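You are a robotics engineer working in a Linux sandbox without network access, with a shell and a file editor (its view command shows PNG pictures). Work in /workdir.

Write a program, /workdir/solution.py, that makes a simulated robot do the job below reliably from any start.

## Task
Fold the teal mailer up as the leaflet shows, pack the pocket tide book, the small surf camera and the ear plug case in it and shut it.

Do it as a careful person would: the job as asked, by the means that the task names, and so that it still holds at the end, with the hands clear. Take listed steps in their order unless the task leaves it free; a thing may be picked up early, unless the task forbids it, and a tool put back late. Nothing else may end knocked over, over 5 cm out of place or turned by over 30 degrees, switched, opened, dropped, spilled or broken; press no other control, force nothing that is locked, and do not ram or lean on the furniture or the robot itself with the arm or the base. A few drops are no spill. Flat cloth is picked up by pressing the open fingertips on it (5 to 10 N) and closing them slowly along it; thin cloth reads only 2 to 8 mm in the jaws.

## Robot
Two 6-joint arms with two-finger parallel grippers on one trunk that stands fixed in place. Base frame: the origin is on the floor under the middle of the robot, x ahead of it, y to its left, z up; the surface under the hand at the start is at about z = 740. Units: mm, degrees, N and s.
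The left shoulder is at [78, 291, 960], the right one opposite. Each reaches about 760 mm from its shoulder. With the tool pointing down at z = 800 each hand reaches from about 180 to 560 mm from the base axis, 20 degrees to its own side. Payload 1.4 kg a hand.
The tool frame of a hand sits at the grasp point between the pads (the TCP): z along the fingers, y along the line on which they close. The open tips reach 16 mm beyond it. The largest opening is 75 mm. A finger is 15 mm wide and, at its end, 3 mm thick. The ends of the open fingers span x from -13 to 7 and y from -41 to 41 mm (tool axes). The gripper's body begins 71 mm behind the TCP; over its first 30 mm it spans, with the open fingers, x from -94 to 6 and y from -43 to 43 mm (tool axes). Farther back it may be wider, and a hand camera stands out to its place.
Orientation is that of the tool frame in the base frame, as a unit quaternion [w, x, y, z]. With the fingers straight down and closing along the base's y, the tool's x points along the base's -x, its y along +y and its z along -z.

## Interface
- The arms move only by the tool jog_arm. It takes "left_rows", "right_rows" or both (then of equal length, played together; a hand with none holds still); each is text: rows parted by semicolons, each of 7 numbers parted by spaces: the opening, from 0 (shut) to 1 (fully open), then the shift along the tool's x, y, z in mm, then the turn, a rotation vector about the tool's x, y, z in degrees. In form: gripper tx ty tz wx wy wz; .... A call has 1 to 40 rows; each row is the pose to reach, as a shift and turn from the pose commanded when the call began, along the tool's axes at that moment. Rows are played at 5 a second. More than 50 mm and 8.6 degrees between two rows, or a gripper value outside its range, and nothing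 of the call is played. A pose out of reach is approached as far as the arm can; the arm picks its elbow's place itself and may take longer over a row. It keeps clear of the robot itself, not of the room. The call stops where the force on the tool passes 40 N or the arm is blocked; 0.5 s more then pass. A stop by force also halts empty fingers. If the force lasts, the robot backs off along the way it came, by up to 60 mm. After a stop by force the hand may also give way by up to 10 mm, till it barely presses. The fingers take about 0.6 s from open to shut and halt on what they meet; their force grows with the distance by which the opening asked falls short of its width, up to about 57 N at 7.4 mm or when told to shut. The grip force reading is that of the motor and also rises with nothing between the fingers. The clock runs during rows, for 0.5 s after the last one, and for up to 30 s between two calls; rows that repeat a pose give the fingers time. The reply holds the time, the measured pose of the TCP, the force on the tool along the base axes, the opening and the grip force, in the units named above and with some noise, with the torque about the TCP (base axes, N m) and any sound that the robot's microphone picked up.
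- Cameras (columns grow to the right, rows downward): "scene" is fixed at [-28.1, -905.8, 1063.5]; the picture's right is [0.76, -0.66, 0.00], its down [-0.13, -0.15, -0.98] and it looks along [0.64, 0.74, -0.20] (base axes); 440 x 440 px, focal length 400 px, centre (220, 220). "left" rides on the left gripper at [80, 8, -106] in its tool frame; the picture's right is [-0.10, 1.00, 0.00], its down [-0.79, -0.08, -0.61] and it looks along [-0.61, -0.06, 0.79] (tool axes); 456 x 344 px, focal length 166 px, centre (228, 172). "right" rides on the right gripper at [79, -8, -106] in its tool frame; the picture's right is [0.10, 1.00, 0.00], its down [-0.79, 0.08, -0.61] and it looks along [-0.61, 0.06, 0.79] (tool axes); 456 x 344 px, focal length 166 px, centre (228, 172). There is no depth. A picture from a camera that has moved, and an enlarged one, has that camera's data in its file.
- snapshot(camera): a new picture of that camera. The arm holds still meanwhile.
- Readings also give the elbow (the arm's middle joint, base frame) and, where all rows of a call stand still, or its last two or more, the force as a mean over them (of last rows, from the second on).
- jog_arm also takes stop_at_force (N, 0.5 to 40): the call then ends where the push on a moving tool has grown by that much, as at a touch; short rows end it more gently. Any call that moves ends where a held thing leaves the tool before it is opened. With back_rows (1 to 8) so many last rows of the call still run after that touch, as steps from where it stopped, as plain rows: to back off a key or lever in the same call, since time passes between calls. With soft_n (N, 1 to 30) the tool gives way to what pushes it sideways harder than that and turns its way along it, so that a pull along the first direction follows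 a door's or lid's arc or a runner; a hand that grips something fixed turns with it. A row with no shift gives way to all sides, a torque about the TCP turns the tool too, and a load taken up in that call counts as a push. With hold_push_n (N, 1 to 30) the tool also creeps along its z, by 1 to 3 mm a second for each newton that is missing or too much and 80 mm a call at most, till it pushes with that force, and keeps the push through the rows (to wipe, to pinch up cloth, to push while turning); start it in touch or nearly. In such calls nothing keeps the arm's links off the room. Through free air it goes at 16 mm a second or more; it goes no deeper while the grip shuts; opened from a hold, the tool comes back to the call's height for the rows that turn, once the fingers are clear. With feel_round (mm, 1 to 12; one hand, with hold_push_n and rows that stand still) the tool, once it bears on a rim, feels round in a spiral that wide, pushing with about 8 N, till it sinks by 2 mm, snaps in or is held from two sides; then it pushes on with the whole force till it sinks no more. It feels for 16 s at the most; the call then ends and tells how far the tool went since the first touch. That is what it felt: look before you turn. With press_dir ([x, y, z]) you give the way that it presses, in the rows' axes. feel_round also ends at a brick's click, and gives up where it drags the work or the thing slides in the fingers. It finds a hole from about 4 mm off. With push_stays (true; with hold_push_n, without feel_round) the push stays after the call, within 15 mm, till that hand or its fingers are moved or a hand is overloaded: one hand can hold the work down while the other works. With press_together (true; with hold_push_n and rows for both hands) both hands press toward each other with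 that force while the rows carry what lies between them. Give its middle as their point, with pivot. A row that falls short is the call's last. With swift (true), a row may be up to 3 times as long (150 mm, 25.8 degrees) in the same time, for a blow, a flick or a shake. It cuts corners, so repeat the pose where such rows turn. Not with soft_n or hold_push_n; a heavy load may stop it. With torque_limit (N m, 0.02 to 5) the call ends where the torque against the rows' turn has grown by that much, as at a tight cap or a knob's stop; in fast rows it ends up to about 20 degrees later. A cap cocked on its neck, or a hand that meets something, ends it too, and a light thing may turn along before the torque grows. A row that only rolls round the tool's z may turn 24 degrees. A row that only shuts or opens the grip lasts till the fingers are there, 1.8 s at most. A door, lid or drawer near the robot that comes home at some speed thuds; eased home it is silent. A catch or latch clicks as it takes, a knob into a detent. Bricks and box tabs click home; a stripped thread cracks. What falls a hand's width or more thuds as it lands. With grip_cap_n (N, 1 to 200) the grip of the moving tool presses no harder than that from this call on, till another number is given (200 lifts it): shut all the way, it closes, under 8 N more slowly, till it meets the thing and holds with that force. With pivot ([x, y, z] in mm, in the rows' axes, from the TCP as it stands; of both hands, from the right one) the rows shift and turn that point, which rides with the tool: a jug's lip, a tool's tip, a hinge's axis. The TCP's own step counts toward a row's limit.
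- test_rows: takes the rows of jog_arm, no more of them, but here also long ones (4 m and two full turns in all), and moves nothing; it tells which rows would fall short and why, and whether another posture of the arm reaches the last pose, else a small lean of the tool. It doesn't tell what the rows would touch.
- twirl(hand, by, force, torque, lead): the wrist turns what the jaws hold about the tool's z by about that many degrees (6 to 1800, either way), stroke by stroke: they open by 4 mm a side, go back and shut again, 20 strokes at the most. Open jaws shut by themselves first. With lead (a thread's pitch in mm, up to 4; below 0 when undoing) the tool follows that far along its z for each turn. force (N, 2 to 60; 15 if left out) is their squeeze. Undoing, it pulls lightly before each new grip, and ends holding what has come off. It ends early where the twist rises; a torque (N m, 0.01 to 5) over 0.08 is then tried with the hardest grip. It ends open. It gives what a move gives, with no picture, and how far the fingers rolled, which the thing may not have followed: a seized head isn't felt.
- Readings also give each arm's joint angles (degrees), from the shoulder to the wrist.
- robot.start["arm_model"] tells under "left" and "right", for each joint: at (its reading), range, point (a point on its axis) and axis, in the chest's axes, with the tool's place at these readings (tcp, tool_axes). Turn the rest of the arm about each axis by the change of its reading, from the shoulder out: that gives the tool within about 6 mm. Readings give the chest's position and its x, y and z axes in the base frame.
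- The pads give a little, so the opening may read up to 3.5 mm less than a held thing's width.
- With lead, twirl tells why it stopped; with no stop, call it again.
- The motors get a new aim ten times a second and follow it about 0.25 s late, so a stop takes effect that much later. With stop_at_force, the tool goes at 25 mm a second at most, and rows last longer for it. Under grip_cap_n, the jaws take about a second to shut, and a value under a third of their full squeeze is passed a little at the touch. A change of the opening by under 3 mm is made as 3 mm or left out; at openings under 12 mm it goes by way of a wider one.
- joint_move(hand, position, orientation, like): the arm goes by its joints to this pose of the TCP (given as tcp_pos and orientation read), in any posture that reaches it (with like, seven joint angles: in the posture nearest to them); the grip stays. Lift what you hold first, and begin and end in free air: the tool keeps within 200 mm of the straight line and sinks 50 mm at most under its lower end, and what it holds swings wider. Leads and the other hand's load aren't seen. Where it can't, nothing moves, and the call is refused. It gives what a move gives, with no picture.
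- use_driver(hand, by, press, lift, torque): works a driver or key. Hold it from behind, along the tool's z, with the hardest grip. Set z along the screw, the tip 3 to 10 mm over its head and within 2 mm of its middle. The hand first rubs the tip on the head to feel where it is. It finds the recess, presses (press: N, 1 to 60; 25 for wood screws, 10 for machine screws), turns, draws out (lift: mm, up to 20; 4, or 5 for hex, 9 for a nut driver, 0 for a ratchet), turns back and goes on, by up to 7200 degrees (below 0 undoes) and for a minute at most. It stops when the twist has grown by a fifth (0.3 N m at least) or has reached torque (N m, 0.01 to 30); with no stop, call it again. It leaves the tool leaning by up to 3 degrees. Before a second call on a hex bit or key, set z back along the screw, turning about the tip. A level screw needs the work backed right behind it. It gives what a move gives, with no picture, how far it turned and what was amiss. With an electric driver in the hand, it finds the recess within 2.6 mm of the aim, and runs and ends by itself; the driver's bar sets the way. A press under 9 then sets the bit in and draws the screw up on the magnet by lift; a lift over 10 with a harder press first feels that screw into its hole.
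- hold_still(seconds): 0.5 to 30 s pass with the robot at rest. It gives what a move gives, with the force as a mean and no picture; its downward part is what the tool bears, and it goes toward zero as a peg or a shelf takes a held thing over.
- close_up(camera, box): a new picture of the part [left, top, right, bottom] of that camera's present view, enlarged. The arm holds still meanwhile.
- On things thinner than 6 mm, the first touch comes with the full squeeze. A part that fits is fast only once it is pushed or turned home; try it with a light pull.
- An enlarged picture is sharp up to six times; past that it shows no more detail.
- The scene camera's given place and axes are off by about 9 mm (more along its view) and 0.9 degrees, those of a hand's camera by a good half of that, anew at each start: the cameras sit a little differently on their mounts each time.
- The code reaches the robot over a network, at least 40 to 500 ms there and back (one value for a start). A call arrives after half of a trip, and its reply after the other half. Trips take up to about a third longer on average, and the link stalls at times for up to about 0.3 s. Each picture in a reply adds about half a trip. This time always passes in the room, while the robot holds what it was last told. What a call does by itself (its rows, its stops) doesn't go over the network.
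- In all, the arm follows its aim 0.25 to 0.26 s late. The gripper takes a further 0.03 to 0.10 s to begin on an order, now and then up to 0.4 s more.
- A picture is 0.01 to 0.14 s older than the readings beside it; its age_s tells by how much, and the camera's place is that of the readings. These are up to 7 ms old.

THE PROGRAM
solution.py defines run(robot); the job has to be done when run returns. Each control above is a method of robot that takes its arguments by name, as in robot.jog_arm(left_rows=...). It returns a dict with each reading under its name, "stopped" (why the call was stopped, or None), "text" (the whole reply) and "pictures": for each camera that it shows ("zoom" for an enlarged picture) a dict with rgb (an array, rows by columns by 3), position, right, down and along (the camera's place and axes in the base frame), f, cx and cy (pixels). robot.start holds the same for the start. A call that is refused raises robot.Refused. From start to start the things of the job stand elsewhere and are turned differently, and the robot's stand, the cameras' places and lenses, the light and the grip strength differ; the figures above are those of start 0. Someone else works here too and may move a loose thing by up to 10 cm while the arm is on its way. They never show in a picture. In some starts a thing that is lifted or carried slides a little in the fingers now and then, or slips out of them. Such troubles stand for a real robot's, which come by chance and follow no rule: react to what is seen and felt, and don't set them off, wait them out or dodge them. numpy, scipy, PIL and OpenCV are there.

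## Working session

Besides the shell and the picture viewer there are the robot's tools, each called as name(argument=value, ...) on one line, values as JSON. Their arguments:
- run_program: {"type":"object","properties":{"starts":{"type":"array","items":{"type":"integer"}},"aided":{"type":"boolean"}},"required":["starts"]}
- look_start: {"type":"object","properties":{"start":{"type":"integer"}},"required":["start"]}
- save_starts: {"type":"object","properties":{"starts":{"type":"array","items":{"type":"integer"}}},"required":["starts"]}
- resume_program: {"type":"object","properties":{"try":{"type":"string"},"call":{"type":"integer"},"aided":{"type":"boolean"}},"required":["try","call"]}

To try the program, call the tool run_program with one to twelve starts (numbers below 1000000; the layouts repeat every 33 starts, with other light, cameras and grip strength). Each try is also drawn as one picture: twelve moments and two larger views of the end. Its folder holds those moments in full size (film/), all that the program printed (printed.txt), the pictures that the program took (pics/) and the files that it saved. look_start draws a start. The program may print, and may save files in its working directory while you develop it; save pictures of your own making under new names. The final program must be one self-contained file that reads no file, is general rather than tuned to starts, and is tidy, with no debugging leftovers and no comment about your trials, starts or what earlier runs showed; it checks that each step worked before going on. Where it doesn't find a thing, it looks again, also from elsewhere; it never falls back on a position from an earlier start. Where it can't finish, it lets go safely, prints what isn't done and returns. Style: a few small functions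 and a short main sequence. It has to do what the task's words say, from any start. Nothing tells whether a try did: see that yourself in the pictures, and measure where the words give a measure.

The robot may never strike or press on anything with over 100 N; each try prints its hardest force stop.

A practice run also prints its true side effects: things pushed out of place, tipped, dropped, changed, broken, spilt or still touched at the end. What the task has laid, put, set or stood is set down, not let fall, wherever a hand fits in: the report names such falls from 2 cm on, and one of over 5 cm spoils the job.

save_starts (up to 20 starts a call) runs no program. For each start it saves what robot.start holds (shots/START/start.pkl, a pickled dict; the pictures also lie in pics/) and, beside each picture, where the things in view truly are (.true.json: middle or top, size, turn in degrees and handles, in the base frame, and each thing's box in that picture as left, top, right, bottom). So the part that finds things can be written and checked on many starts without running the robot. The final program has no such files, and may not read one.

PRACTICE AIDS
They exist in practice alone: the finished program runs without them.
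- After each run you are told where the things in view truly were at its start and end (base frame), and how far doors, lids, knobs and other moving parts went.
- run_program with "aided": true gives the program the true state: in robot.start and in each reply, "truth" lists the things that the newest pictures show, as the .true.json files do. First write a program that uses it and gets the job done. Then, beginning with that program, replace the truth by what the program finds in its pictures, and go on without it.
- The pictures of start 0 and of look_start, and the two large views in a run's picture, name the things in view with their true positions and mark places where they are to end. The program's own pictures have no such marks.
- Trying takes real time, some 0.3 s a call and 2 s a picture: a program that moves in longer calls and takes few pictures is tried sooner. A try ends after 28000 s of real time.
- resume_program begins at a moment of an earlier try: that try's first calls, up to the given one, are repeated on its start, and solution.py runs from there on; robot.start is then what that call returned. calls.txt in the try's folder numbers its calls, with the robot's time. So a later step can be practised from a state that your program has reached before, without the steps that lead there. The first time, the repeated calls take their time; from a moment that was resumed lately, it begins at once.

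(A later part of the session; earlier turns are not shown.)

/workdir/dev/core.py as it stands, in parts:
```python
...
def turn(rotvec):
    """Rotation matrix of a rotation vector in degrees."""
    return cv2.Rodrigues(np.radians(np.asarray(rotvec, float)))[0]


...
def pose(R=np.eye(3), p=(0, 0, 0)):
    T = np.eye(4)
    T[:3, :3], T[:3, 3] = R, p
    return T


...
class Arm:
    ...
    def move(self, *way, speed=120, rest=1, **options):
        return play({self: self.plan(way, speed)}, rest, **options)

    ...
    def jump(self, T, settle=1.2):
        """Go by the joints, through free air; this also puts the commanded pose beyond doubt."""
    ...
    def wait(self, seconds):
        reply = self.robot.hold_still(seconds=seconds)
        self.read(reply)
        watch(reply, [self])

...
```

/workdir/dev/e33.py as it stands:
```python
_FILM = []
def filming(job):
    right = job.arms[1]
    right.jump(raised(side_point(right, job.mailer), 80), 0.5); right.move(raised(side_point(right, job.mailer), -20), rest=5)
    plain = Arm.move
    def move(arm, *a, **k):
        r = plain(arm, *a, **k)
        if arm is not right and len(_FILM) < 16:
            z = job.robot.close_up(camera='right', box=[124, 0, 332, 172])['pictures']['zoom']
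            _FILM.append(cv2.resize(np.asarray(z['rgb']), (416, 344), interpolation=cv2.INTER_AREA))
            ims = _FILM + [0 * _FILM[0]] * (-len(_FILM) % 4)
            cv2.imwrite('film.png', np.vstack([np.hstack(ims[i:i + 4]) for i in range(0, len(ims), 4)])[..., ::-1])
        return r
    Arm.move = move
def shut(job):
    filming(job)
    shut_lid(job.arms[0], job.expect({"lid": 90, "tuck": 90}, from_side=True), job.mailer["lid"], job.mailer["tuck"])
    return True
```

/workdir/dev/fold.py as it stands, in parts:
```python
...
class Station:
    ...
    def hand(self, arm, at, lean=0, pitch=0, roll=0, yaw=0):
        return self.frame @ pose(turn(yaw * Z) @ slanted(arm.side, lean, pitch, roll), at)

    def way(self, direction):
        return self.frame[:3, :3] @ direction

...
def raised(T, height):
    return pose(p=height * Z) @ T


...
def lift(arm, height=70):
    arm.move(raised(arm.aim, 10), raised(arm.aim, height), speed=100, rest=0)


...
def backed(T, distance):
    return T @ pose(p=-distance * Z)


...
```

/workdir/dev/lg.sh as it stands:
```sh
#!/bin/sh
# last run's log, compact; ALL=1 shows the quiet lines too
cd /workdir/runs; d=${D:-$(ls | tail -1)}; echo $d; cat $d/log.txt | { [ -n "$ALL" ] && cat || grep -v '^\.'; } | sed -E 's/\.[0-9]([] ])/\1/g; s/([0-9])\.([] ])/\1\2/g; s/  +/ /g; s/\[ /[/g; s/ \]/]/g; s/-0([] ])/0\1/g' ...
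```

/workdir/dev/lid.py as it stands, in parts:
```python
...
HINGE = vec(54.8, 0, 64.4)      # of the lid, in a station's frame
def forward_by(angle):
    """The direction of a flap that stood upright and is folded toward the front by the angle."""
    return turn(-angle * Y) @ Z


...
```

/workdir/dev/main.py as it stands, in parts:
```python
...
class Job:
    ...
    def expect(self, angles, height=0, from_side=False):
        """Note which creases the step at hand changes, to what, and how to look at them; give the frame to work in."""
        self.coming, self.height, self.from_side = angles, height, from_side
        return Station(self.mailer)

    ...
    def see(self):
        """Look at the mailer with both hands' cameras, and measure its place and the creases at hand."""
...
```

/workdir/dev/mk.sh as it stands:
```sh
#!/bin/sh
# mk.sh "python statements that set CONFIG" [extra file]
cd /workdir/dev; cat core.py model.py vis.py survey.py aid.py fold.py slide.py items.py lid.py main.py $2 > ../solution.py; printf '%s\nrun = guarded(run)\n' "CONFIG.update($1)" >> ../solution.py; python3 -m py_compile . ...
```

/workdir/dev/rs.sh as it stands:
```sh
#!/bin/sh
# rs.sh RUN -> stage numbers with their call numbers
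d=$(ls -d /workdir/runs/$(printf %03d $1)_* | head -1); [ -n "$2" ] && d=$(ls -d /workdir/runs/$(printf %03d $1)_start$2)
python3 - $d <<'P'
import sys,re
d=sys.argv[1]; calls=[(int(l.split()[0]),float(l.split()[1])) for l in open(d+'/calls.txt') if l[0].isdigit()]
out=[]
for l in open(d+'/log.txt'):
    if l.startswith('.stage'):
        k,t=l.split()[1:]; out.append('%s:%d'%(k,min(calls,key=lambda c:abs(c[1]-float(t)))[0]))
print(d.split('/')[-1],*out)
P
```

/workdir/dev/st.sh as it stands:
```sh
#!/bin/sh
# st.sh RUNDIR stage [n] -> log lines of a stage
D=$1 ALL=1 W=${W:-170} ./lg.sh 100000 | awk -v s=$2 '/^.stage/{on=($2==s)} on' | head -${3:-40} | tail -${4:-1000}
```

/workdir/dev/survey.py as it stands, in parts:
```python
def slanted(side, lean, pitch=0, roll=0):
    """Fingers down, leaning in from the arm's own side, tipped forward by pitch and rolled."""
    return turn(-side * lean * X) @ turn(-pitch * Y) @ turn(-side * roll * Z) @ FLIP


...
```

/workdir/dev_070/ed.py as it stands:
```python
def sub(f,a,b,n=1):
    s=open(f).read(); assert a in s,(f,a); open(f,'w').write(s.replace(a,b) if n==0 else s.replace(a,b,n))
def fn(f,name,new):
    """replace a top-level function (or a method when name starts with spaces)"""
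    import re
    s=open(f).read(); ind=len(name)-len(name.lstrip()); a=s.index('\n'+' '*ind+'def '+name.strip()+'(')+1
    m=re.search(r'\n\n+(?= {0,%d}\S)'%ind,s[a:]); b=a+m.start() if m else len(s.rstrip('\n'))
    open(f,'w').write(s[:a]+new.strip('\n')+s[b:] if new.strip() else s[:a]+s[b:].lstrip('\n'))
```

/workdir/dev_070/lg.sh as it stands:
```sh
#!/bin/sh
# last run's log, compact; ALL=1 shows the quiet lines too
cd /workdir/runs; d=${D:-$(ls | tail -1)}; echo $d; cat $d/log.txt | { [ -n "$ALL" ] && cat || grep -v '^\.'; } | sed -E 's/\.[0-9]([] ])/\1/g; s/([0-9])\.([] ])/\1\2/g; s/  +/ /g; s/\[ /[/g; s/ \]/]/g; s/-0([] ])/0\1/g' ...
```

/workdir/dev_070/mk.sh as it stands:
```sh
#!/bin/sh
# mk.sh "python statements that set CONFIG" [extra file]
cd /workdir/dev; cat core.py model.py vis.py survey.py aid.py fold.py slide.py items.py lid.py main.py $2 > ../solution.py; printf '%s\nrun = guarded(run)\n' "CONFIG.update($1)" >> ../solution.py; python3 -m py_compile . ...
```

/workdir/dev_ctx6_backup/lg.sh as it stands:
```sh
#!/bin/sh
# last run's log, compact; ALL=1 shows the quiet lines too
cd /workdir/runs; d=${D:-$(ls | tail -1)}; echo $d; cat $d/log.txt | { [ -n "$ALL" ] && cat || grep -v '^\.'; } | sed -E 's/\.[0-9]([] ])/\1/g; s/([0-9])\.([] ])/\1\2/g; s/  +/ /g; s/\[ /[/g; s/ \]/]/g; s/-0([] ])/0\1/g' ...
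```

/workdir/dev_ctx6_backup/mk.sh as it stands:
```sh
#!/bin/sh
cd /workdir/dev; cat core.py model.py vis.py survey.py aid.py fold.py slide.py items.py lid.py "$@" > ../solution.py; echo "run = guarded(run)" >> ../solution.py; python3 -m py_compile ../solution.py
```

resume_program(try="092_start49", call=927, aided=true)

```text
start 49: the program ran to its end; ended at 1808 s after 27 calls; force stops 0; side effects: lost camera on the floor; picture: runs/093_start49/film.png
truly, at the start (base frame, mm): teal mailer middle [479.0, 114.0, 741.0], turned -151.0 degrees; pocket tide book middle [622.0, 322.0, 748.0], turned 131.0 degrees; teal mailer inside top [481.0, 111.0, 743.0], turned -151.0 degrees; small surf camera middle [451.0, -395.0, 752.0], turned -149.0 degrees; ear plug case middle [510.0, 353.0, 749.0], turned -17.0 degrees; teal mailer right inner wall middle [311.0, 22.0, 741.0], turned to -0.0 degrees (shut 90.0, open 0.0); teal mailer right front ear middle [341.0, 135.0, 741.0], turned to -0.0 degrees (shut 90.0, open 0.0); teal mailer right wall top middle [341.0, 39.0, 741.0], turned to -0.0 degrees (shut 90.0, open 0.0); teal mailer right back ear middle [422.0, -13.0, 741.0], turned to 0.0 degrees (shut 90.0, open 0.0); teal mailer front wall middle [438.0, 189.0, 741.0], turned to 0.0 degrees (shut 90.0, open 0.0); teal mailer right outer wall middle [372.0, 55.0, 741.0], turned to -0.0 degrees (shut 90.0, open 0.0); teal mailer right lid wing middle [470.0, -84.0, 741.0], turned to 0.0 degrees (shut 90.0, open 0.0); teal mailer left front ear middle [536.0, 241.0, 741.0], turned to -0.0 degrees (shut 90.0, open 0.0); teal mailer back wall middle [520.0, 39.0, 741.0], turned to -0.0 degrees (shut 90.0, open 0.0); teal mailer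 lid middle [560.0, -35.0, 741.0], turned to -0.0 degrees (shut 90.0, open 0.0); teal mailer left outer wall middle [587.0, 173.0, 741.0], turned to -0.0 degrees (shut 90.0, open 0.0)
truly, at the end (base frame, mm): teal mailer middle [388.0, 83.0, 741.0], turned -89.0 degrees; pocket tide book middle [391.0, 47.0, 751.0], turned -180.0 degrees; teal mailer inside top [392.0, 83.0, 743.0], turned -89.0 degrees; teal mailer tuck flap middle [367.0, 83.0, 889.0], turned to 82.2 degrees (shut 90.0, open 0.0); teal mailer lid middle [417.0, 84.0, 851.0], turned to 25.4 degrees (shut 90.0, open 0.0); teal mailer left lid wing middle [395.0, 164.0, 841.0], turned to 88.1 degrees (shut 90.0, open 0.0); teal mailer right lid wing middle [397.0, 4.0, 841.0], turned to 90.8 degrees (shut 90.0, open 0.0); teal mailer left wall top middle [387.0, 171.0, 805.0], turned to 87.8 degrees (shut 90.0, open 0.0); teal mailer front wall middle [334.0, 83.0, 773.0], turned to 89.5 degrees (shut 90.0, open 0.0); teal mailer right wall top middle [389.0, -4.0, 805.0], turned to 89.6 degrees (shut 90.0, open 0.0); teal mailer back wall middle [441.0, 84.0, 773.0], turned to 91.2 degrees (shut 90.0, open 0.0); teal mailer left inner wall middle [387.0, 167.0, 774.0], turned to 91.5 degrees (shut 90.0, open 0.0); teal mailer right inner wall middle [389.0, -1.0, 774.0], turned to 89.7 degrees (shut 90.0, open 0.0); teal mailer left outer wall middle [387.0, 174.0, 773.0], turned to 89.6 degrees (shut 90.0, open 0.0); teal mailer left front ear middle [357.0, 171.0, 772.0], turned to 89.5 degrees (shut 90.0, open 0.0); teal mailer right outer wall middle [389.0, -8.0, 773.0], turned to 89.6 degrees (shut 90.0, open 0.0)
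truly, parts that move: teal mailer right inner wall turns from 90 (shut) to 0 (open) degrees: -0 at the start, -0.1 to 107.1 on the way, 89.7 at the end; teal mailer right front ear turns from 90 (shut) to 0 (open) degrees: -0 at the start, -14.7 to 154 on the way, 89.5 at the end; teal mailer right wall top turns from 90 (shut) to 0 (open) degrees: -0 at the start, -0 to 99.6 on the way, 89.6 at the end; teal mailer right back ear turns from 90 (shut) to 0 (open) degrees: 0 at the start, -30.8 to 153.1 on the way, 89.5 at the end; teal mailer front wall turns from 90 (shut) to 0 (open) degrees: 0 at the start, 0 to 142.4 on the way, 89.5 at the end; teal mailer right outer wall turns from 90 (shut) to 0 (open) degrees: -0 at the start, -0 to 90.4 on the way, 89.6 at the end; teal mailer right lid wing turns from 90 (shut) to 0 (open) degrees: 0 at the start, 0 to 152.5 on the way, 90.8 at the end; teal mailer left front ear turns from 90 (shut) to 0 (open) degrees: -0 at the start, -14.7 to 159.4 on the way, 89.5 at the end
```

View /workdir/runs/093_start49/film.png

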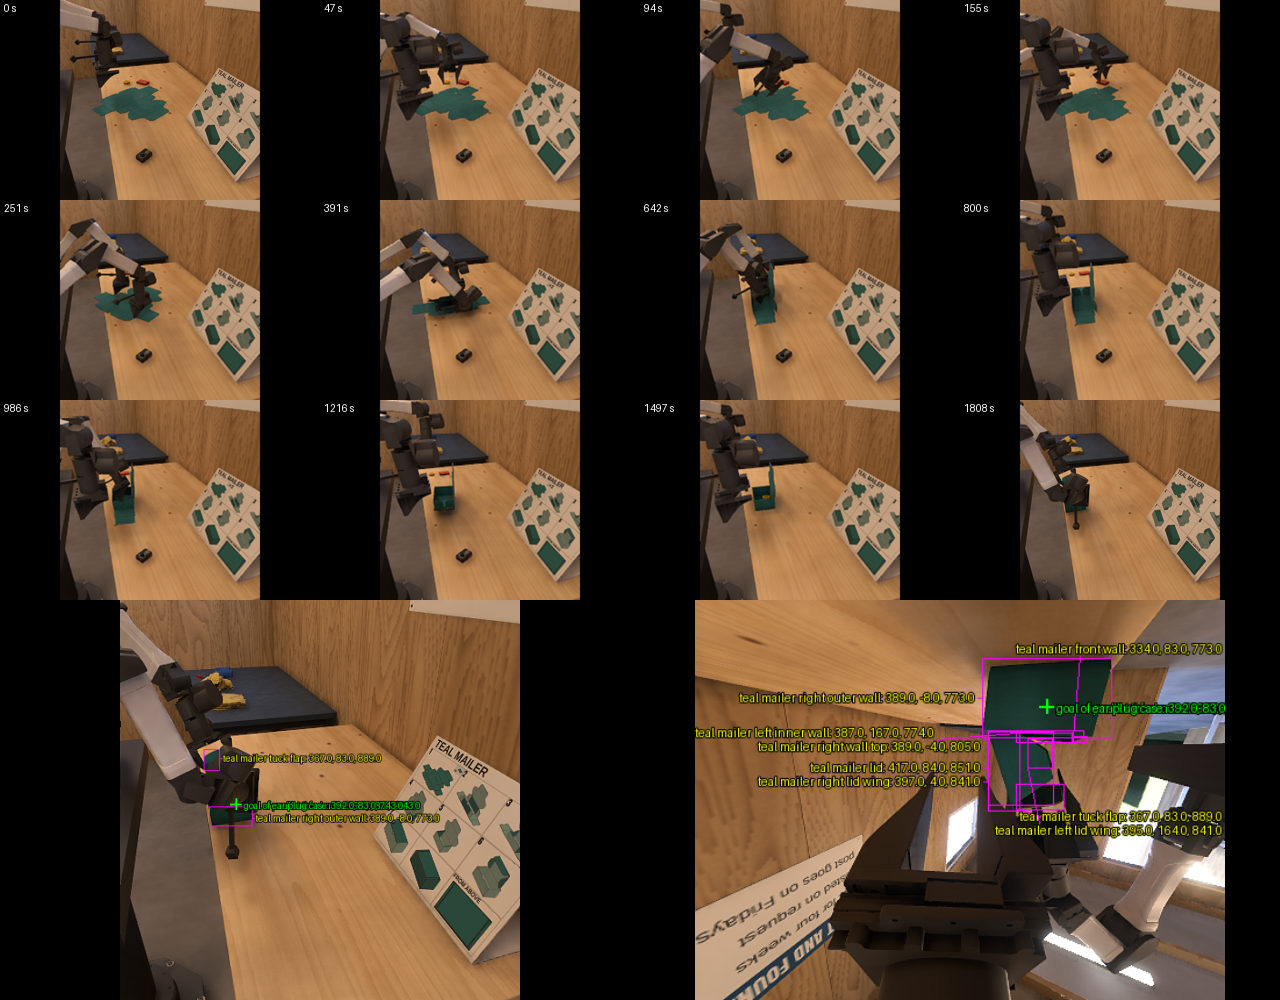

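```bash
cd /workdir/runs/093_start49; ls . pics | head -50; cd ../../dev; ./st.sh 093_start49 21 30 | cut -c1-200
```

```text
.:
calls.txt
film
film.png
log.txt
pics
printed.txt
solution.py
stage21.pkl
things.pkl

pics:
1003_zoom.json
1003_zoom.png
1005_zoom.json
1005_zoom.png
1007_zoom.json
1007_zoom.png
1009_zoom.json
1009_zoom.png
1011_zoom.json
1011_zoom.png
1013_zoom.json
1013_zoom.png
1015_zoom.json
1015_zoom.png
1017_zoom.json
1017_zoom.png
1019_zoom.json
1019_zoom.png
1023_zoom.json
1023_zoom.png
.stage 21 1768.8
.t1772 r[434 -98 956] e[3 0 6] F[1 0 2] w34
.t1774 r[429 -98 846] e[-2 -1 -3] F[1 0 1] w34
.t1778 l[483 91 968] e[0 0 3] F[-4 2 -2] w0
.t1779 l[483 91 932] e[0 0 -1] F[2 -1 1] w59
.t1782 l[473 92 882] e[0 0 -3] F[-9 3 -1] w40 li3 tu129
.t1784 l[457 91 877] e[-2 0 -1] F[6 -2 3] w40 M(434 82 -92 t0) ba91 li7
.t1786 l[444 92 870] e[2 0 1] F[4 -1 3] w40 M(430 82 -92 t0) li14 tu133
.t1788 l[435 91 861] e[6 0 6] F[4 -1 2] w40 li22 tu136
.t1790 l[424 91 847] e[6 0 9] F[3 -2 3] w40 li36
.t1792 l[418 91 827] e[6 -1 7] F[2 -1 4] w41 li51 tu138
.t1795 l[422 90 840] e[20 -2 17] F[-3 4 7] w53 M(428 82 -92 t0) li32 tu117
.t1799 l[411 89 811] e[26 -3 17] F[-1 2 13] w73 M(425 82 -92 t0) li47 tu101
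.t1804 l[411 89 811] e[26 -3 17] F[-1 2 14] w73
.t1806 l[398 90 826] e[12 -2 -37] F[-1 -1 0] w72 r[428 -99 844] e[-3 -1 -5] F[0 -1 1] w34 M(396 82 -90 t0) li26 tu82 |stopped in row 4 (left hand): the held thing left th
.t1808 l[383 94 865] e[-2 2 1] F[-1 2 -3] w72 r[428 -99 844] e[-3 -1 -5] F[-1 0 1] w34 M(388 83 -89 t0)
OK shutting the lid t1808
```

```bash
cd /workdir/dev; sed -i "s/'film.png'/'side.png'/" e33.py; cat > side.py <<'E'
"""side.py RUN first last cols: side pictures of a run, upright"""
import sys,glob,cv2,numpy as np
d=sorted(glob.glob('/workdir/runs/%03d_*'%int(sys.argv[1])))[0] if sys.argv[1].isdigit() else '/workdir/runs/'+sys.argv[1]
fs=sorted(glob.glob(d+'/pics/*_zoom.png'),key=lambda f:int(f.split('/')[-1].split('_')[0]))[int(sys.argv[2]):int(sys.argv[3])]
c=int(sys.argv[4]); w=1500//c
ims=[cv2.imread(f)[::-1,::-1] for f in fs]
ims=[cv2.resize((255*(i/255.)**0.6).astype(np.uint8),(w,w*i.shape[0]//i.shape[1]),interpolation=cv2.INTER_AREA) for i in ims]
ims+=[0*ims[0]]*(-len(ims)%c)
cv2.imwrite('/workdir/v/a.png',np.vstack([np.hstack(ims[i:i+c]) for i in range(0,len(ims),c)]))
E
python3 side.py 93 2 11 3
```

```text
(no output)
```

View /workdir/v/a.png

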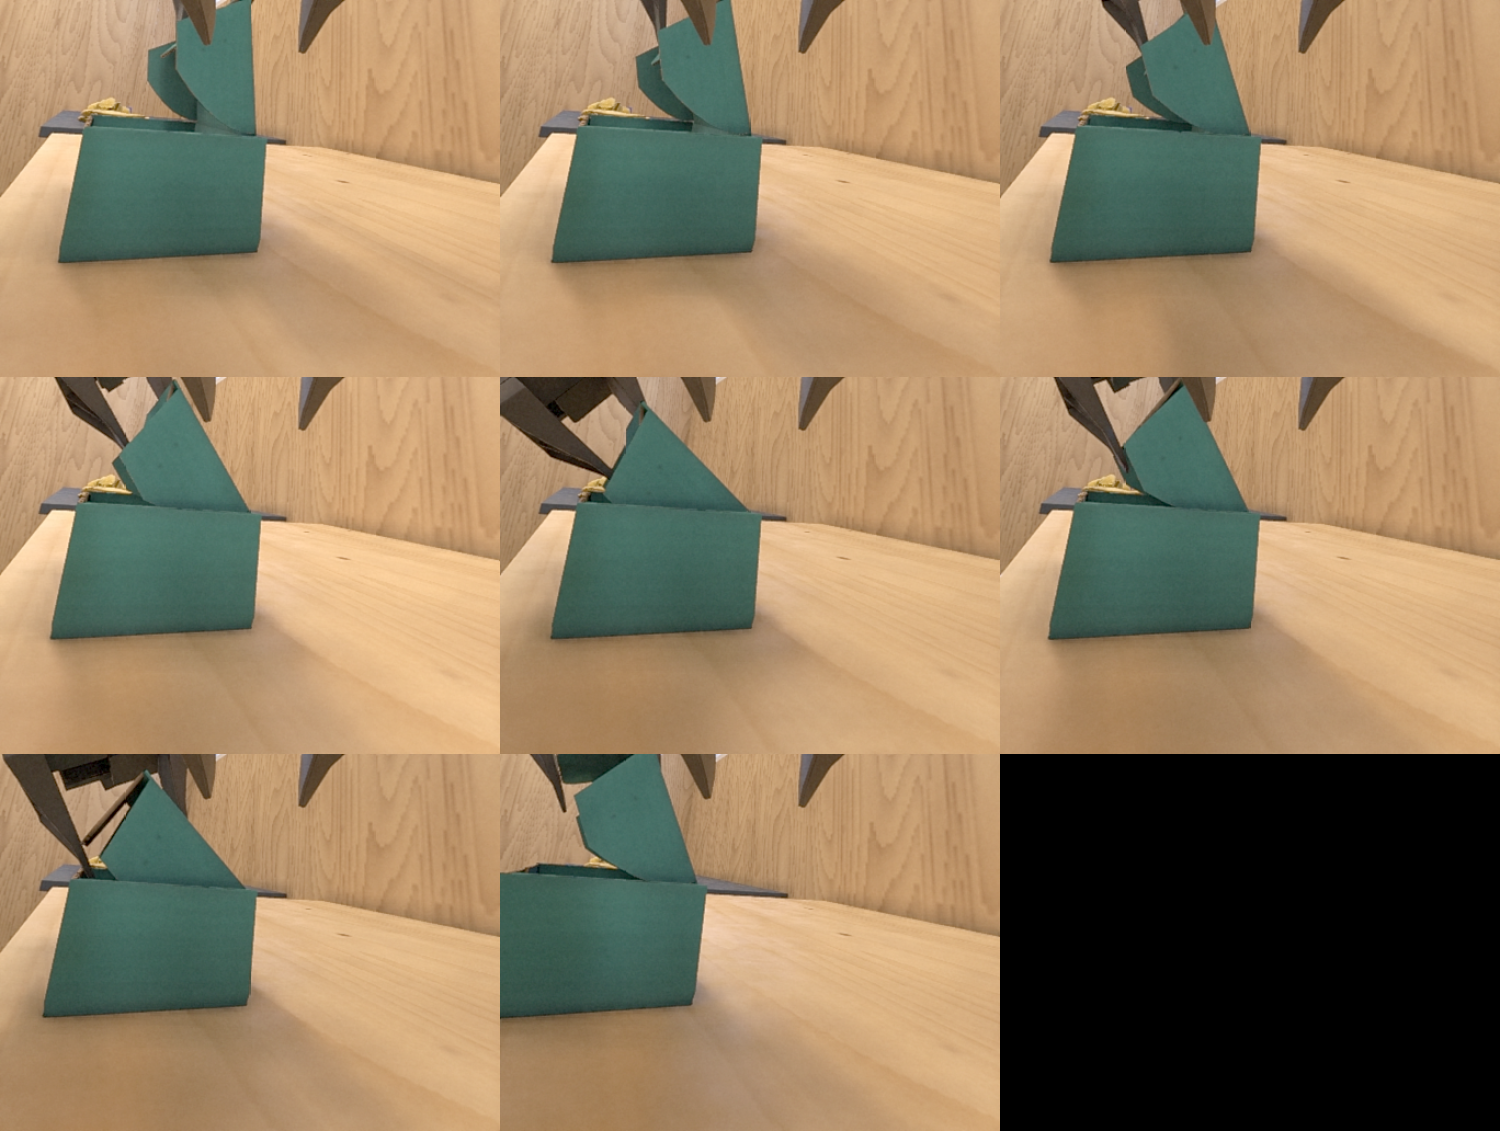

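```bash
cd /workdir/dev; cat ed.py; python3 - <<'E'
from ed import *
fn('lid.py','shut_lid','''def press_lid(arm, station, *way):
    """Take the fingers' ends along (angle of the lid, push) on the lid's outer face."""
    arm.move(*[(station.hand(arm, HINGE + 70 * forward_by(lid) + 2 * forward_by(lid - 90) + 45 * arm.side * Y, 50), 0,
                station.way(push * forward_by(lid + 90))) for lid, push in way], speed=45)


def shut_lid(arm, station, lid, tuck):
    """Pinch lid and tuck flap together and lead the flap in behind the front wall; the other hand presses the lid home."""
    def pinching(lid, tuck, pitch, clear, force):
        front = HINGE + 104.7 * forward_by(lid) + 43 * forward_by(lid + tuck) + 2 * forward_by(lid + tuck - 90) + 15 * arm.side * Y
        out, across = forward_by(lid - 90), forward_by(pitch - 90)
        opening = min((clear + 1.5 - (front - HINGE) @ out) / (across @ out), 72)
        return station.frame @ pose(turn(-pitch * Y) @ slanted(arm.side, 20, 0, 90), front + opening / 2 * across), opening, station.way(force)

    arm.other.jump(station.hand(arm.other, (30, -150 * arm.side, 190), 50), 0.5)
    if lid < 60:
        first, opening, _ = pinching(lid, tuck - 15, max(lid - 35, 8), 20, 0 * Z)
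        arm.jump(raised(first, 30))
        arm.move((raised(first, 25), opening), first, rest=0)
        lid = min(lid, 40)
        arm.move(*[pinching(lid, angle, max(lid - behind, pitch), clear, force * forward_by(192)) for angle, behind, pitch, clear, force in (
            (85, 35, 4, 10, 0.5), (98, 28, 0, 4, 1.5), (110, 22, -4, 1, 2), (119, 17, -8, 0, 2))], speed=50)
        for angle in np.linspace(lid + 10, 64, 5):
            arm.move(pinching(angle, 119, 0.85 * angle - 14, 0, 1.5 * forward_by(angle + 90) - 1.5 * forward_by(angle)), speed=50)
    press_lid(arm.other, station, (30, 0), (45, 0), (60, 3), (71, 4))
    if lid < 60:
        arm.move((arm.at, arm.opening + 10), speed=40, rest=2)
        arm.move(backed(arm.aim, 70), speed=60, rest=0)
    press_lid(arm.other, station, (80, 4), (90, 5), (90, 9))
    arm.wait(4)
    lift(arm.other)
''')
E
cat > e33.py <<'E'
def shut(job):
    shut_lid(job.arms[0], job.expect({"lid": 90, "tuck": 90}, from_side=True), job.mailer["lid"], job.mailer["tuck"])
    job.see()
    return True
E
./mk.sh 'resume=("092_start49",21)' e33.py; cat off.py | head -76
```

```text
def sub(f,a,b,n=1):
    s=open(f).read(); assert a in s,(f,a); open(f,'w').write(s.replace(a,b) if n==0 else s.replace(a,b,n))
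def fn(f,name,new):
    """replace a top-level function (or a method when name starts with spaces)"""
    import re
    s=open(f).read(); ind=len(name)-len(name.lstrip()); a=s.index('\n'+' '*ind+'def '+name.strip()+'(')+1
    m=re.search(r'\n\n+(?= {0,%d}\S)'%ind,s[a:]); b=a+m.start() if m else len(s.rstrip('\n'))
    open(f,'w').write(s[:a]+new.strip('\n')+s[b:] if new.strip() else s[:a]+s[b:].lstrip('\n'))
"""offline helpers: fake arms, clearance of hand vs mailer, drawing"""
import sys
src=''.join(open('/workdir/dev/'+f).read() for f in ('core.py','model.py','vis.py','survey.py','fold.py','slide.py','items.py','lid.py'))
exec(src)
np.set_printoptions(precision=1, suppress=True, linewidth=200)
def note(*a): pass
def watch(*a): pass
class FakeRobot:
    start={s+k:v for s,y in (('left',150),('right',-150)) for k,v in (('_orientation',[0,0,1,0]),('_tcp_pos',[300,y,950]),('_grip_width',75))}
def fake(): return both_arms(FakeRobot())
def hand_parts(opening):
    parts=[]
    prof=[(0,-5,2.5),(30,-32,8),(45,-46,14),(60,-68,20),(78,-92,26)]
    for s in (1,-1):
        for (z0,x0,t0),(z1,x1,t1) in zip(prof,prof[1:]):
            parts.append(np.array([(x,s*(opening/2+y),-z) for z,xx,t in ((z0,x0,t0),(z1,x1,t1)) for x in (4.5,xx) for y in (0,min(t,max(43-opening/2,5+t/3)))]))
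    parts.append(np.array([(x,y,-z) for z in (80,190) for x in (4,-96) for y in (-43,43)],float))
    parts.append(np.array([(x,y,-z) for z in (105,150) for x in (4,100) for y in (-25,25)],float))
    return parts
def cloud(opening):
    out=[];lab=[]
    for i,p in enumerate(hand_parts(opening)):
        n=9 if i<8 else 15
        g=np.linspace(0,1,n); a,b,c=[v.ravel()[:,None] for v in np.meshgrid(g,g,g,indexing='ij')]
        keep=((a%1==0)|(b%1==0)|(c%1==0)).ravel()
        P=p.reshape(2,2,2,3); q=0
        for u in (0,1):
            for v in (0,1):
                for w in (0,1): q=q+P[u,v,w]*(a if u else 1-a)*(b if v else 1-b)*(c if w else 1-c)
        out.append(q[keep])
    return np.concatenate(out)
def dist_poly(P,shape):
    s=shape[:,:2]; e=np.roll(s,-1,0)-s; d=P[:,None,:2]-s
    cr=e[:,0]*d[...,1]-e[:,1]*d[...,0]; ins=np.all(cr>=0,1)|np.all(cr<=0,1)
    t=np.clip((d*e).sum(-1)/(e*e).sum(-1),0,1); dd=np.linalg.norm(d-t[...,None]*e,axis=-1).min(1)
    return np.hypot(np.where(ins,0,dd),P[:,2]-1.4)-1.4
def sname(n): return n[:2] if isinstance(n,str) else ('R' if n[1]>0 else 'L')+''.join(w[0] for w in n[0].split())
def clear(T,opening,m,lim=12,skip=8):
    C=cloud(opening); C=C[C[:,2]<-skip]; P=apply(T,C); out=[]
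    for name,A in m.poses().items():
        d=dist_poly(apply(inv(A),P),PANELS[name][3]); i=d.argmin()
        if d[i]<lim: out.append('%s%.0f@%.0f'%(sname(name),d[i],-C[i,2]))
    z=P[:,2].min()-TABLE
    if z<lim: out.append('table%.0f'%z)
    return ' '.join(out)
def draw(path,scenes,scale=0.9):
    rows=[]
    for m,hands in scenes:
        c=m.frame[:3,3]+(0,0,80); ims=[]
        for ax in (np.array([[0,-1,0],[-1,0,0]]),np.array([[0,-1,0],[0,0,-1]]),np.array([[1,0,0],[0,0,-1]])):
            im=np.full((400,500,3),255,np.uint8); f=lambda p:np.round(((p-c)@ax.T)*scale+(250,230 if ax[1,2] else 200)).astype(np.int32)
            for s in m.shapes().values(): cv2.polylines(im,[f(s)],True,(140,140,0),1,cv2.LINE_AA)
            for T,o in hands:
                for p in hand_parts(o): cv2.polylines(im,[cv2.convexHull(f(apply(T,p)))],True,(0,0,200),1,cv2.LINE_AA)
            ims.append(im)
        rows.append(np.hstack(ims))
    cv2.imwrite(path,np.vstack(rows))
class Dry:
    """records way points instead of moving"""
    def __init__(self): self.start=FakeRobot.start; self.log=[]
    def hold_still(self,**k): return {}
def dry():
    rob=Dry(); arms=both_arms(rob)
    def plan(self,way,speed):
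        for p in way:
            T,o,f=(tuple(p)+(None,None))[:3] if isinstance(p,tuple) else (p,None,None)
            self.opening=self.opening if o is None else o; T=self.within(T); self.aim=T; self.q=self.joints(T); rob.log.append((self,T,self.opening))
        return []
    Arm.plan=plan; Arm.jump=lambda self,T: plan(self,[T],0)
    globals()['play']=lambda *a,**k: {}; globals()['look']=lambda *a: None
    return rob,arms
def report(rob,m,skip=(),lim=8):
    for arm,T,o in rob.log:
        c=' '.join(w for w in clear(T,o,m,lim).split() if not any(w.startswith(k) and not w[len(k)].isalpha() for k in skip))
        if c or not arm.reaches(T): print(arm.name[0],(T[:3,3]-m.frame[:3,3]).round(),o,c,'' if arm.reaches(T) else 'UNREACH')
    rob.log.clear()
```

resume_program(try="092_start49", call=927, aided=true)

```text
start 49: the program ran to its end; ended at 1836 s after 39 calls; force stops 0; side effects: lost camera on the floor; picture: runs/094_start49/film.png
truly, at the start (base frame, mm): teal mailer middle [479.0, 114.0, 741.0], turned -151.0 degrees; pocket tide book middle [622.0, 322.0, 748.0], turned 131.0 degrees; teal mailer inside top [481.0, 111.0, 743.0], turned -151.0 degrees; small surf camera middle [451.0, -395.0, 752.0], turned -149.0 degrees; ear plug case middle [510.0, 353.0, 749.0], turned -17.0 degrees; teal mailer right inner wall middle [311.0, 22.0, 741.0], turned to -0.0 degrees (shut 90.0, open 0.0); teal mailer right front ear middle [341.0, 135.0, 741.0], turned to -0.0 degrees (shut 90.0, open 0.0); teal mailer right wall top middle [341.0, 39.0, 741.0], turned to -0.0 degrees (shut 90.0, open 0.0); teal mailer right back ear middle [422.0, -13.0, 741.0], turned to 0.0 degrees (shut 90.0, open 0.0); teal mailer front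 wall middle [438.0, 189.0, 741.0], turned to 0.0 degrees (shut 90.0, open 0.0); teal mailer right outer wall middle [372.0, 55.0, 741.0], turned to -0.0 degrees (shut 90.0, open 0.0); teal mailer right lid wing middle [470.0, -84.0, 741.0], turned to 0.0 degrees (shut 90.0, open 0.0); teal mailer left front ear middle [536.0, 241.0, 741.0], turned to -0.0 degrees (shut 90.0, open 0.0); teal mailer back wall middle [520.0, 39.0, 741.0], turned to -0.0 degrees (shut 90.0, open 0.0); teal mailer lid middle [560.0, -35.0, 741.0], turned to -0.0 degrees (shut 90.0, open 0.0); teal mailer left outer wall middle [587.0, 173.0, 741.0], turned to -0.0 degrees (shut 90.0, open 0.0)
truly, at the end (base frame, mm): teal mailer middle [429.0, 84.0, 741.0], turned -95.0 degrees; pocket tide book middle [428.0, 48.0, 751.0], turned 174.0 degrees; teal mailer inside top [433.0, 84.0, 743.0], turned -95.0 degrees; small surf camera middle [376.0, -559.0, 12.0], turned -89.0 degrees; ear plug case middle [454.0, 112.0, 752.0], turned -66.0 degrees; teal mailer left wall top middle [437.0, 172.0, 805.0], turned to 87.8 degrees (shut 90.0, open 0.0); teal mailer left outer wall middle [438.0, 175.0, 773.0], turned to 89.6 degrees (shut 90.0, open 0.0); teal mailer left lid wing middle [438.0, 164.0, 779.0], turned to 89.1 degrees (shut 90.0, open 0.0); teal mailer left inner wall middle [437.0, 168.0, 774.0], turned to 91.5 degrees (shut 90.0, open 0.0); teal mailer front wall middle [375.0, 89.0, 773.0], turned to 89.2 degrees (shut 90.0, open 0.0); teal mailer tuck flap middle [378.0, 89.0, 772.0], turned to 88.3 degrees (shut 90.0, open 0.0); teal mailer lid middle [429.0, 84.0, 802.0], turned to 91.3 degrees (shut 90.0, open 0.0); teal mailer back wall middle [482.0, 79.0, 773.0],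 turned to 91.2 degrees (shut 90.0, open 0.0); teal mailer right wall top middle [421.0, -3.0, 805.0], turned to 89.6 degrees (shut 90.0, open 0.0); teal mailer right lid wing middle [423.0, 5.0, 779.0], turned to 90.9 degrees (shut 90.0, open 0.0); teal mailer right inner wall middle [421.0, 1.0, 774.0], turned to 89.7 degrees (shut 90.0, open 0.0)
truly, parts that move: teal mailer right inner wall turns from 90 (shut) to 0 (open) degrees: -0 at the start, -0 to 89.7 on the way, 89.7 at the end; teal mailer right front ear turns from 90 (shut) to 0 (open) degrees: -0 at the start, -0 to 89.5 on the way, 89.5 at the end; teal mailer right wall top turns from 90 (shut) to 0 (open) degrees: -0 at the start, -0 to 89.7 on the way, 89.6 at the end; teal mailer right back ear turns from 90 (shut) to 0 (open) degrees: 0 at the start, 0 to 0 on the way, 0 at the end; teal mailer front wall turns from 90 (shut) to 0 (open) degrees: 0 at the start, 0 to 89.5 on the way, 89.2 at the end; teal mailer right outer wall turns from 90 (shut) to 0 (open) degrees: -0 at the start, -0 to 89.6 on the way, 89.6 at the end; teal mailer right lid wing turns from 90 (shut) to 0 (open) degrees: 0 at the start, 0 to 90.9 on the way, 90.9 at the end; teal mailer left front ear turns from 90 (shut) to 0 (open) degrees: -0 at the start, -0 to -0 on the way, -0 at the end
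```

```bash
cd /workdir/dev; ./st.sh 094_start49 21 100 | grep -v 'w[0-9]*$' | cut -c1-200; ./mk.sh 'resume=("092_start52",21)' e33.py; ./rs.sh 92 52
```

```text
.stage 21 1768.8
.t1779 l[472 106 884] e[-1 0 -2] F[-8 2 1] w40 li4 tu124
.t1780 l[457 105 881] e[-2 -1 1] F[5 -1 3] w40 M(438 81 -92 t0) ba91 li9
.t1782 l[447 104 874] e[4 -2 4] F[2 0 2] w40 li16 tu127
.t1783 l[438 104 866] e[9 -3 10] F[4 -2 4] w41 M(435 82 -92 t0) li22 tu132
.t1785 l[430 104 852] e[10 -3 12] F[3 -1 4] w42 li32 tu135
.t1787 l[425 103 834] e[10 -3 13] F[1 0 4] w44 li43
.t1792 r[433 47 835] e[7 0 6] F[4 0 4] w0 M(429 84 -94 t0) li60
.t1794 l[409 110 816] e[-4 2 -3] F[0 0 1] w54 li62 tu122
.t1796 l[371 133 872] e[0 0 1] F[3 -1 -1] w53 tu106
.t1798 r[425 45 807] e[4 -2 0] F[0 -2 13] w0 li91 tu88
.t1803 l[370 133 871] e[0 0 1] F[2 -2 0] w53 H[1 -2 12]
 see (425 98 -94) err(1 -1 -0) li91/106 tu88/81
OK shutting the lid t1836
092_start52 1:102 2:118 3:134 4:150 5:205 6:234 7:267 8:296 9:314 10:417 11:470 12:498 13:528 14:563 15:598 16:627 17:656 18:720 19:789 20:855 21:890
```

```bash
cd /workdir/dev; python3 - <<'E'
from ed import *
sub('lid.py','(60, 3), (71, 4))','(60, 3), (70, 4), (77, 4))')
sub('lid.py','station, (80, 4), (90, 5), (90, 9))','station, (84, 4), (91, 5), (91, 9))')
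E
./mk.sh 'resume=("092_start52",21)' e33.py
```

```text
(no output)
```

resume_program(try="092_start52", call=890, aided=true)

```text
start 52: the program ran to its end; ended at 1721 s after 39 calls; force stops 0; side effects: none; picture: runs/095_start52/film.png
truly, at the start (base frame, mm): teal mailer middle [509.0, -10.0, 741.0], turned 52.0 degrees; pocket tide book middle [493.0, 333.0, 748.0], turned 130.0 degrees; teal mailer inside top [506.0, -7.0, 743.0], turned 52.0 degrees; small surf camera middle [524.0, -267.0, 752.0], turned -146.0 degrees; ear plug case middle [368.0, 343.0, 749.0], turned -94.0 degrees; teal mailer tuck flap middle [313.0, 145.0, 741.0], turned to -0.0 degrees (shut 90.0, open 0.0); teal mailer right lid wing middle [440.0, 176.0, 741.0], turned to 0.0 degrees (shut 90.0, open 0.0); teal mailer lid middle [376.0, 96.0, 741.0], turned to -0.0 degrees (shut 90.0, open 0.0); teal mailer right back ear middle [512.0, 130.0, 741.0], turned to 0.0 degrees (shut 90.0, open 0.0); teal mailer left lid wing middle [312.0, 15.0, 741.0], turned to 0.0 degrees (shut 90.0, open 0.0); teal mailer back wall middle [442.0, 44.0, 741.0], turned to -0.0 degrees (shut 90.0, open 0.0); teal mailer left back ear middle [374.0, -45.0, 741.0], turned to 0.0 degrees (shut 90.0, open 0.0); teal mailer right outer wall middle [585.0, 87.0, 741.0], turned to -0.0 degrees (shut 90.0, open 0.0); teal mailer right wall top middle [606.0, 114.0, 741.0], turned to 0.0 degrees (shut 90.0, open 0.0); teal mailer left inner wall middle [390.0, -160.0, 741.0], turned to 0.0 degrees (shut 90.0, open 0.0); teal mailer right inner wall middle [628.0, 141.0, 741.0], turned to 0.0 degrees (shut 90.0, open 0.0)
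truly, at the end (base frame, mm): teal mailer middle [445.0, 101.0, 741.0], turned -91.0 degrees; pocket tide book middle [444.0, 61.0, 751.0], turned 178.0 degrees; teal mailer inside top [449.0, 101.0, 743.0], turned -91.0 degrees; small surf camera middle [361.0, -326.0, 752.0], turned -89.0 degrees; ear plug case middle [469.0, 134.0, 752.0], turned -139.0 degrees; teal mailer left wall top middle [446.0, 189.0, 805.0], turned to 80.9 degrees (shut 90.0, open 0.0); teal mailer left front ear middle [416.0, 189.0, 772.0], turned to 89.5 degrees (shut 90.0, open 0.0); teal mailer left outer wall middle [446.0, 192.0, 773.0], turned to 89.6 degrees (shut 90.0, open 0.0); teal mailer left inner wall middle [446.0, 185.0, 775.0], turned to 98.4 degrees (shut 90.0, open 0.0); teal mailer left lid wing middle [447.0, 178.0, 779.0], turned to 95.2 degrees (shut 90.0, open 0.0); teal mailer left back ear middle [476.0, 188.0, 771.0], turned to 89.5 degrees (shut 90.0, open 0.0); teal mailer front wall middle [390.0, 102.0, 773.0], turned to 89.3 degrees (shut 90.0, open 0.0); teal mailer tuck flap middle [394.0, 102.0, 772.0], turned to 90.0 degrees (shut 90.0, open 0.0); teal mailer lid middle [445.0, 101.0, 802.0], turned to 91.3 degrees (shut 90.0, open 0.0); teal mailer back wall middle [498.0, 100.0, 773.0], turned to 91.2 degrees (shut 90.0, open 0.0); teal mailer right wall top middle [443.0, 13.0, 805.0], turned to 89.4 degrees (shut 90.0, open 0.0)
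truly, parts that move: teal mailer tuck flap turns from 90 (shut) to 0 (open) degrees: -0 at the start, -0.1 to 147.2 on the way, 90 at the end; teal mailer right lid wing turns from 90 (shut) to 0 (open) degrees: 0 at the start, -0.1 to 168 on the way, 100.3 at the end; teal mailer lid turns from 90 (shut) to 0 (open) degrees: -0 at the start, -5.7 to 91.4 on the way, 91.3 at the end; teal mailer right back ear turns from 90 (shut) to 0 (open) degrees: 0 at the start, -37.4 to 158.9 on the way, 89.5 at the end; teal mailer left lid wing turns from 90 (shut) to 0 (open) degrees: 0 at the start, 0 to 162.9 on the way, 95.2 at the end; teal mailer back wall turns from 90 (shut) to 0 (open) degrees: -0 at the start, -0.1 to 149.2 on the way, 91.2 at the end; teal mailer left back ear turns from 90 (shut) to 0 (open) degrees: 0 at the start, -37.4 to 146.4 on the way, 89.5 at the end; teal mailer right outer wall turns from 90 (shut) to 0 (open) degrees: -0 at the start, -0 to 90.4 on the way, 89.6 at the end
```

```bash
cd /workdir/dev; ./st.sh 095_start52 21 100 | grep -v 'w[0-9]*$' | cut -c1-200; ./mk.sh 'resume=("092_start38",21)' e33.py
```

```text
.stage 21 1654.7
.t1665 l[472 105 892] e[-8 0 5] F[-11 3 3] w40 li5 tu115
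.t1666 l[461 104 888] e[-5 -1 8] F[-1 0 4] w41 ba91 li9
.t1668 l[446 104 879] e[-3 -2 9] F[3 -1 7] w41 li20
.t1669 l[432 104 865] e[-4 -2 9] F[1 0 6] w41 li33
.t1671 l[425 103 841] e[-1 -2 2] F[2 -2 3] w42 M(443 99 -90 t0) li52
.t1672 l[423 104 824] e[1 -2 2] F[0 0 4] w42 M(445 100 -91 t0) li64
.t1678 r[434 45 823] e[4 -1 1] F[1 -1 6] w0 li79 tu113
.t1681 l[380 131 871] e[1 0 1] F[3 -3 -2] w54 li83 tu96
.t1683 r[431 44 806] e[3 -2 1] F[1 -2 13] w0 li91 tu91
.t1688 l[379 131 871] e[1 0 1] F[2 -1 -1] w54 H[0 -3 13]
 see (452 93 -92) err(0 2 0) li91/101 tu90/127
OK shutting the lid t1721
```

resume_program(try="092_start38", call=903, aided=true)

```text
start 38: the program ran to its end; ended at 1637 s after 39 calls; force stops 1, the hardest at 40 N; side effects: lost camera was dropped, not set down; small surf camera was let fall 5 cm into its place; picture: runs/096_start38/film.png
truly, at the start (base frame, mm): teal mailer middle [333.0, 43.0, 741.0], turned 44.0 degrees; pocket tide book middle [524.0, 318.0, 748.0], turned -80.0 degrees; teal mailer inside top [330.0, 46.0, 743.0], turned 44.0 degrees; small surf camera middle [343.0, -202.0, 752.0], turned -120.0 degrees; ear plug case middle [499.0, 466.0, 749.0], turned -45.0 degrees; teal mailer left outer wall middle [245.0, -42.0, 741.0], turned to -0.0 degrees (shut 90.0, open 0.0); teal mailer left wall top middle [220.0, -66.0, 741.0], turned to 0.0 degrees (shut 90.0, open 0.0); teal mailer right lid wing middle [289.0, 237.0, 741.0], turned to 0.0 degrees (shut 90.0, open 0.0); teal mailer right back ear middle [355.0, 181.0, 741.0], turned to 0.0 degrees (shut 90.0, open 0.0); teal mailer left front ear middle [312.0, -95.0, 741.0], turned to -0.0 degrees (shut 90.0, open 0.0); teal mailer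 left back ear middle [195.0, 26.0, 741.0], turned to 0.0 degrees (shut 90.0, open 0.0); teal mailer left inner wall middle [196.0, -90.0, 741.0], turned to 0.0 degrees (shut 90.0, open 0.0); teal mailer front wall middle [393.0, -18.0, 741.0], turned to 0.0 degrees (shut 90.0, open 0.0); teal mailer back wall middle [274.0, 105.0, 741.0], turned to -0.0 degrees (shut 90.0, open 0.0); teal mailer right wall top middle [446.0, 153.0, 741.0], turned to 0.0 degrees (shut 90.0, open 0.0); teal mailer right outer wall middle [421.0, 129.0, 741.0], turned to -0.0 degrees (shut 90.0, open 0.0)
truly, at the end (base frame, mm): teal mailer middle [423.0, 91.0, 741.0], turned -98.0 degrees; pocket tide book middle [417.0, 53.0, 751.0], turned -9.0 degrees; teal mailer inside top [427.0, 90.0, 743.0], turned -98.0 degrees; small surf camera middle [476.0, -27.0, 760.0], turned 177.0 degrees; ear plug case middle [451.0, 118.0, 752.0], turned -115.0 degrees; teal mailer left lid wing middle [431.0, 169.0, 819.0], turned to 92.9 degrees (shut 90.0, open 0.0); teal mailer left wall top middle [435.0, 178.0, 805.0], turned to 81.7 degrees (shut 90.0, open 0.0); teal mailer left front ear middle [406.0, 182.0, 771.0], turned to 89.5 degrees (shut 90.0, open 0.0); teal mailer tuck flap middle [370.0, 98.0, 855.0], turned to 69.5 degrees (shut 90.0, open 0.0); teal mailer left outer wall middle [436.0, 181.0, 773.0], turned to 89.6 degrees (shut 90.0, open 0.0); teal mailer left inner wall middle [435.0, 174.0, 775.0], turned to 97.6 degrees (shut 90.0, open 0.0); teal mailer lid middle [435.0, 89.0, 837.0], turned to 50.6 degrees (shut 90.0, open 0.0); teal mailer front wall middle [370.0, 98.0, 773.0], turned to 90.7 degrees (shut 90.0, open 0.0); teal mailer back wall middle [476.0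, 83.0, 773.0], turned to 91.1 degrees (shut 90.0, open 0.0); leaflet middle [663.0, -302.0, 873.0], turned -109.0 degrees; teal mailer right lid wing middle [409.0, 14.0, 819.0], turned to 93.3 degrees (shut 90.0, open 0.0)
truly, parts that move: teal mailer left outer wall turns from 90 (shut) to 0 (open) degrees: -0 at the start, -0 to 90.5 on the way, 89.6 at the end; teal mailer left wall top turns from 90 (shut) to 0 (open) degrees: 0 at the start, -0.3 to 98.8 on the way, 81.7 at the end; teal mailer right lid wing turns from 90 (shut) to 0 (open) degrees: 0 at the start, -0.8 to 157.3 on the way, 93.3 at the end; teal mailer right back ear turns from 90 (shut) to 0 (open) degrees: 0 at the start, -51.8 to 160.9 on the way, 89.5 at the end; teal mailer left front ear turns from 90 (shut) to 0 (open) degrees: -0 at the start, -12.5 to 155.2 on the way, 89.5 at the end; teal mailer left back ear turns from 90 (shut) to 0 (open) degrees: 0 at the start, -51.8 to 158 on the way, 89.5 at the end; teal mailer left inner wall turns from 90 (shut) to 0 (open) degrees: 0 at the start, -0.3 to 111.3 on the way, 97.6 at the end; teal mailer front wall turns from 90 (shut) to 0 (open) degrees: 0 at the start, 0 to 142.5 on the way, 90.7 at the end
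```

```bash
cd /workdir/dev; ./st.sh 096_start38 21 100 | grep -v 'w[0-9]*$' | cut -c1-200
```

```text
.stage 21 1572.3
.t1582 l[484 97 888] e[-1 0 0] F[-5 1 0] w41 li4 tu128
.t1583 l[471 96 881] e[0 -1 1] F[5 -2 2] w41 ba91 li7
.t1585 l[460 97 873] e[5 -1 2] F[5 -1 3] w41 M(446 84 -93 t0) li16 tu131
.t1586 l[450 97 864] e[8 -1 7] F[4 0 4] w41 li24 tu134
.t1588 l[443 97 853] e[12 -2 13] F[3 -2 3] w42 M(442 84 -92 t0) li30 tu136
.t1589 l[439 97 836] e[13 -2 15] F[1 1 5] w43 li42 tu134
.t1595 r[451 41 836] e[18 2 14] F[2 -1 7] w0 M(439 85 -93 t0) li56 tu137
.t1596 l[429 100 822] e[-1 0 -2] F[-1 1 0] w54 li59 tu129
.t1598 l[388 124 875] e[0 0 1] F[4 -3 -1] w54 M(426 91 -97 t0) li56 tu82
.t1600 r[438 43 812] e[7 3 7] F[1 0 13] w0 li84 tu66
.t1604 l[388 124 875] e[0 0 1] F[2 0 0] w54 H[-2 -1 13] fr91
.t1606 r[430 39 875] e[0 0 0] F[4 0 -1] w0 M(423 91 -98 t0) li52
.t1609 r[273 -380 974] e[3 0 0] F[1 -1 0] w0 tu69
.t1613 l[391 121 1009] e[0 0 1] F[-3 2 -1] w54 li51
 see (424 91 -98) err(-2 -1 0) li51/52 tu70/70
OK shutting the lid t1636
```

```bash
cd /workdir/dev; python3 - <<'E'
from ed import *
sub('lid.py','''        for angle in np.linspace(lid + 10, 64, 5):
            arm.move(pinching(angle, 119, 0.85 * angle - 14, 0, 1.5 * forward_by(angle + 90) - 1.5 * forward_by(angle)), speed=50)
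''','''        for angle in np.linspace(lid + 10, 67, 5):
            arm.move(pinching(angle, 117, angle - 14, 0, 3 * forward_by(angle + 90) - (3 - angle / 30) * forward_by(angle)), speed=50)
''')
sub('lid.py','(119, 17, -8, 0, 2)','(117, 17, -8, 0, 2)')
sub('lid.py','HINGE + 70 * forward_by(lid)','HINGE + 78 * forward_by(lid)')
sub('lid.py','''        arm.move((arm.at, arm.opening + 10), speed=40, rest=2)
        arm.move(backed(arm.aim, 70), speed=60, rest=0)
''','''        arm.move((backed(arm.at, 6), arm.opening + 8), speed=40, rest=2)
        press_lid(arm.other, station, (80, 5))
        arm.move(backed(arm.aim, 70), speed=60, rest=0)
''')
sub('lid.py','(84, 4), (91, 5)','(91, 5)')
E
./mk.sh 'resume=("092_start38",21)' e33.py
```

```text
(no output)
```

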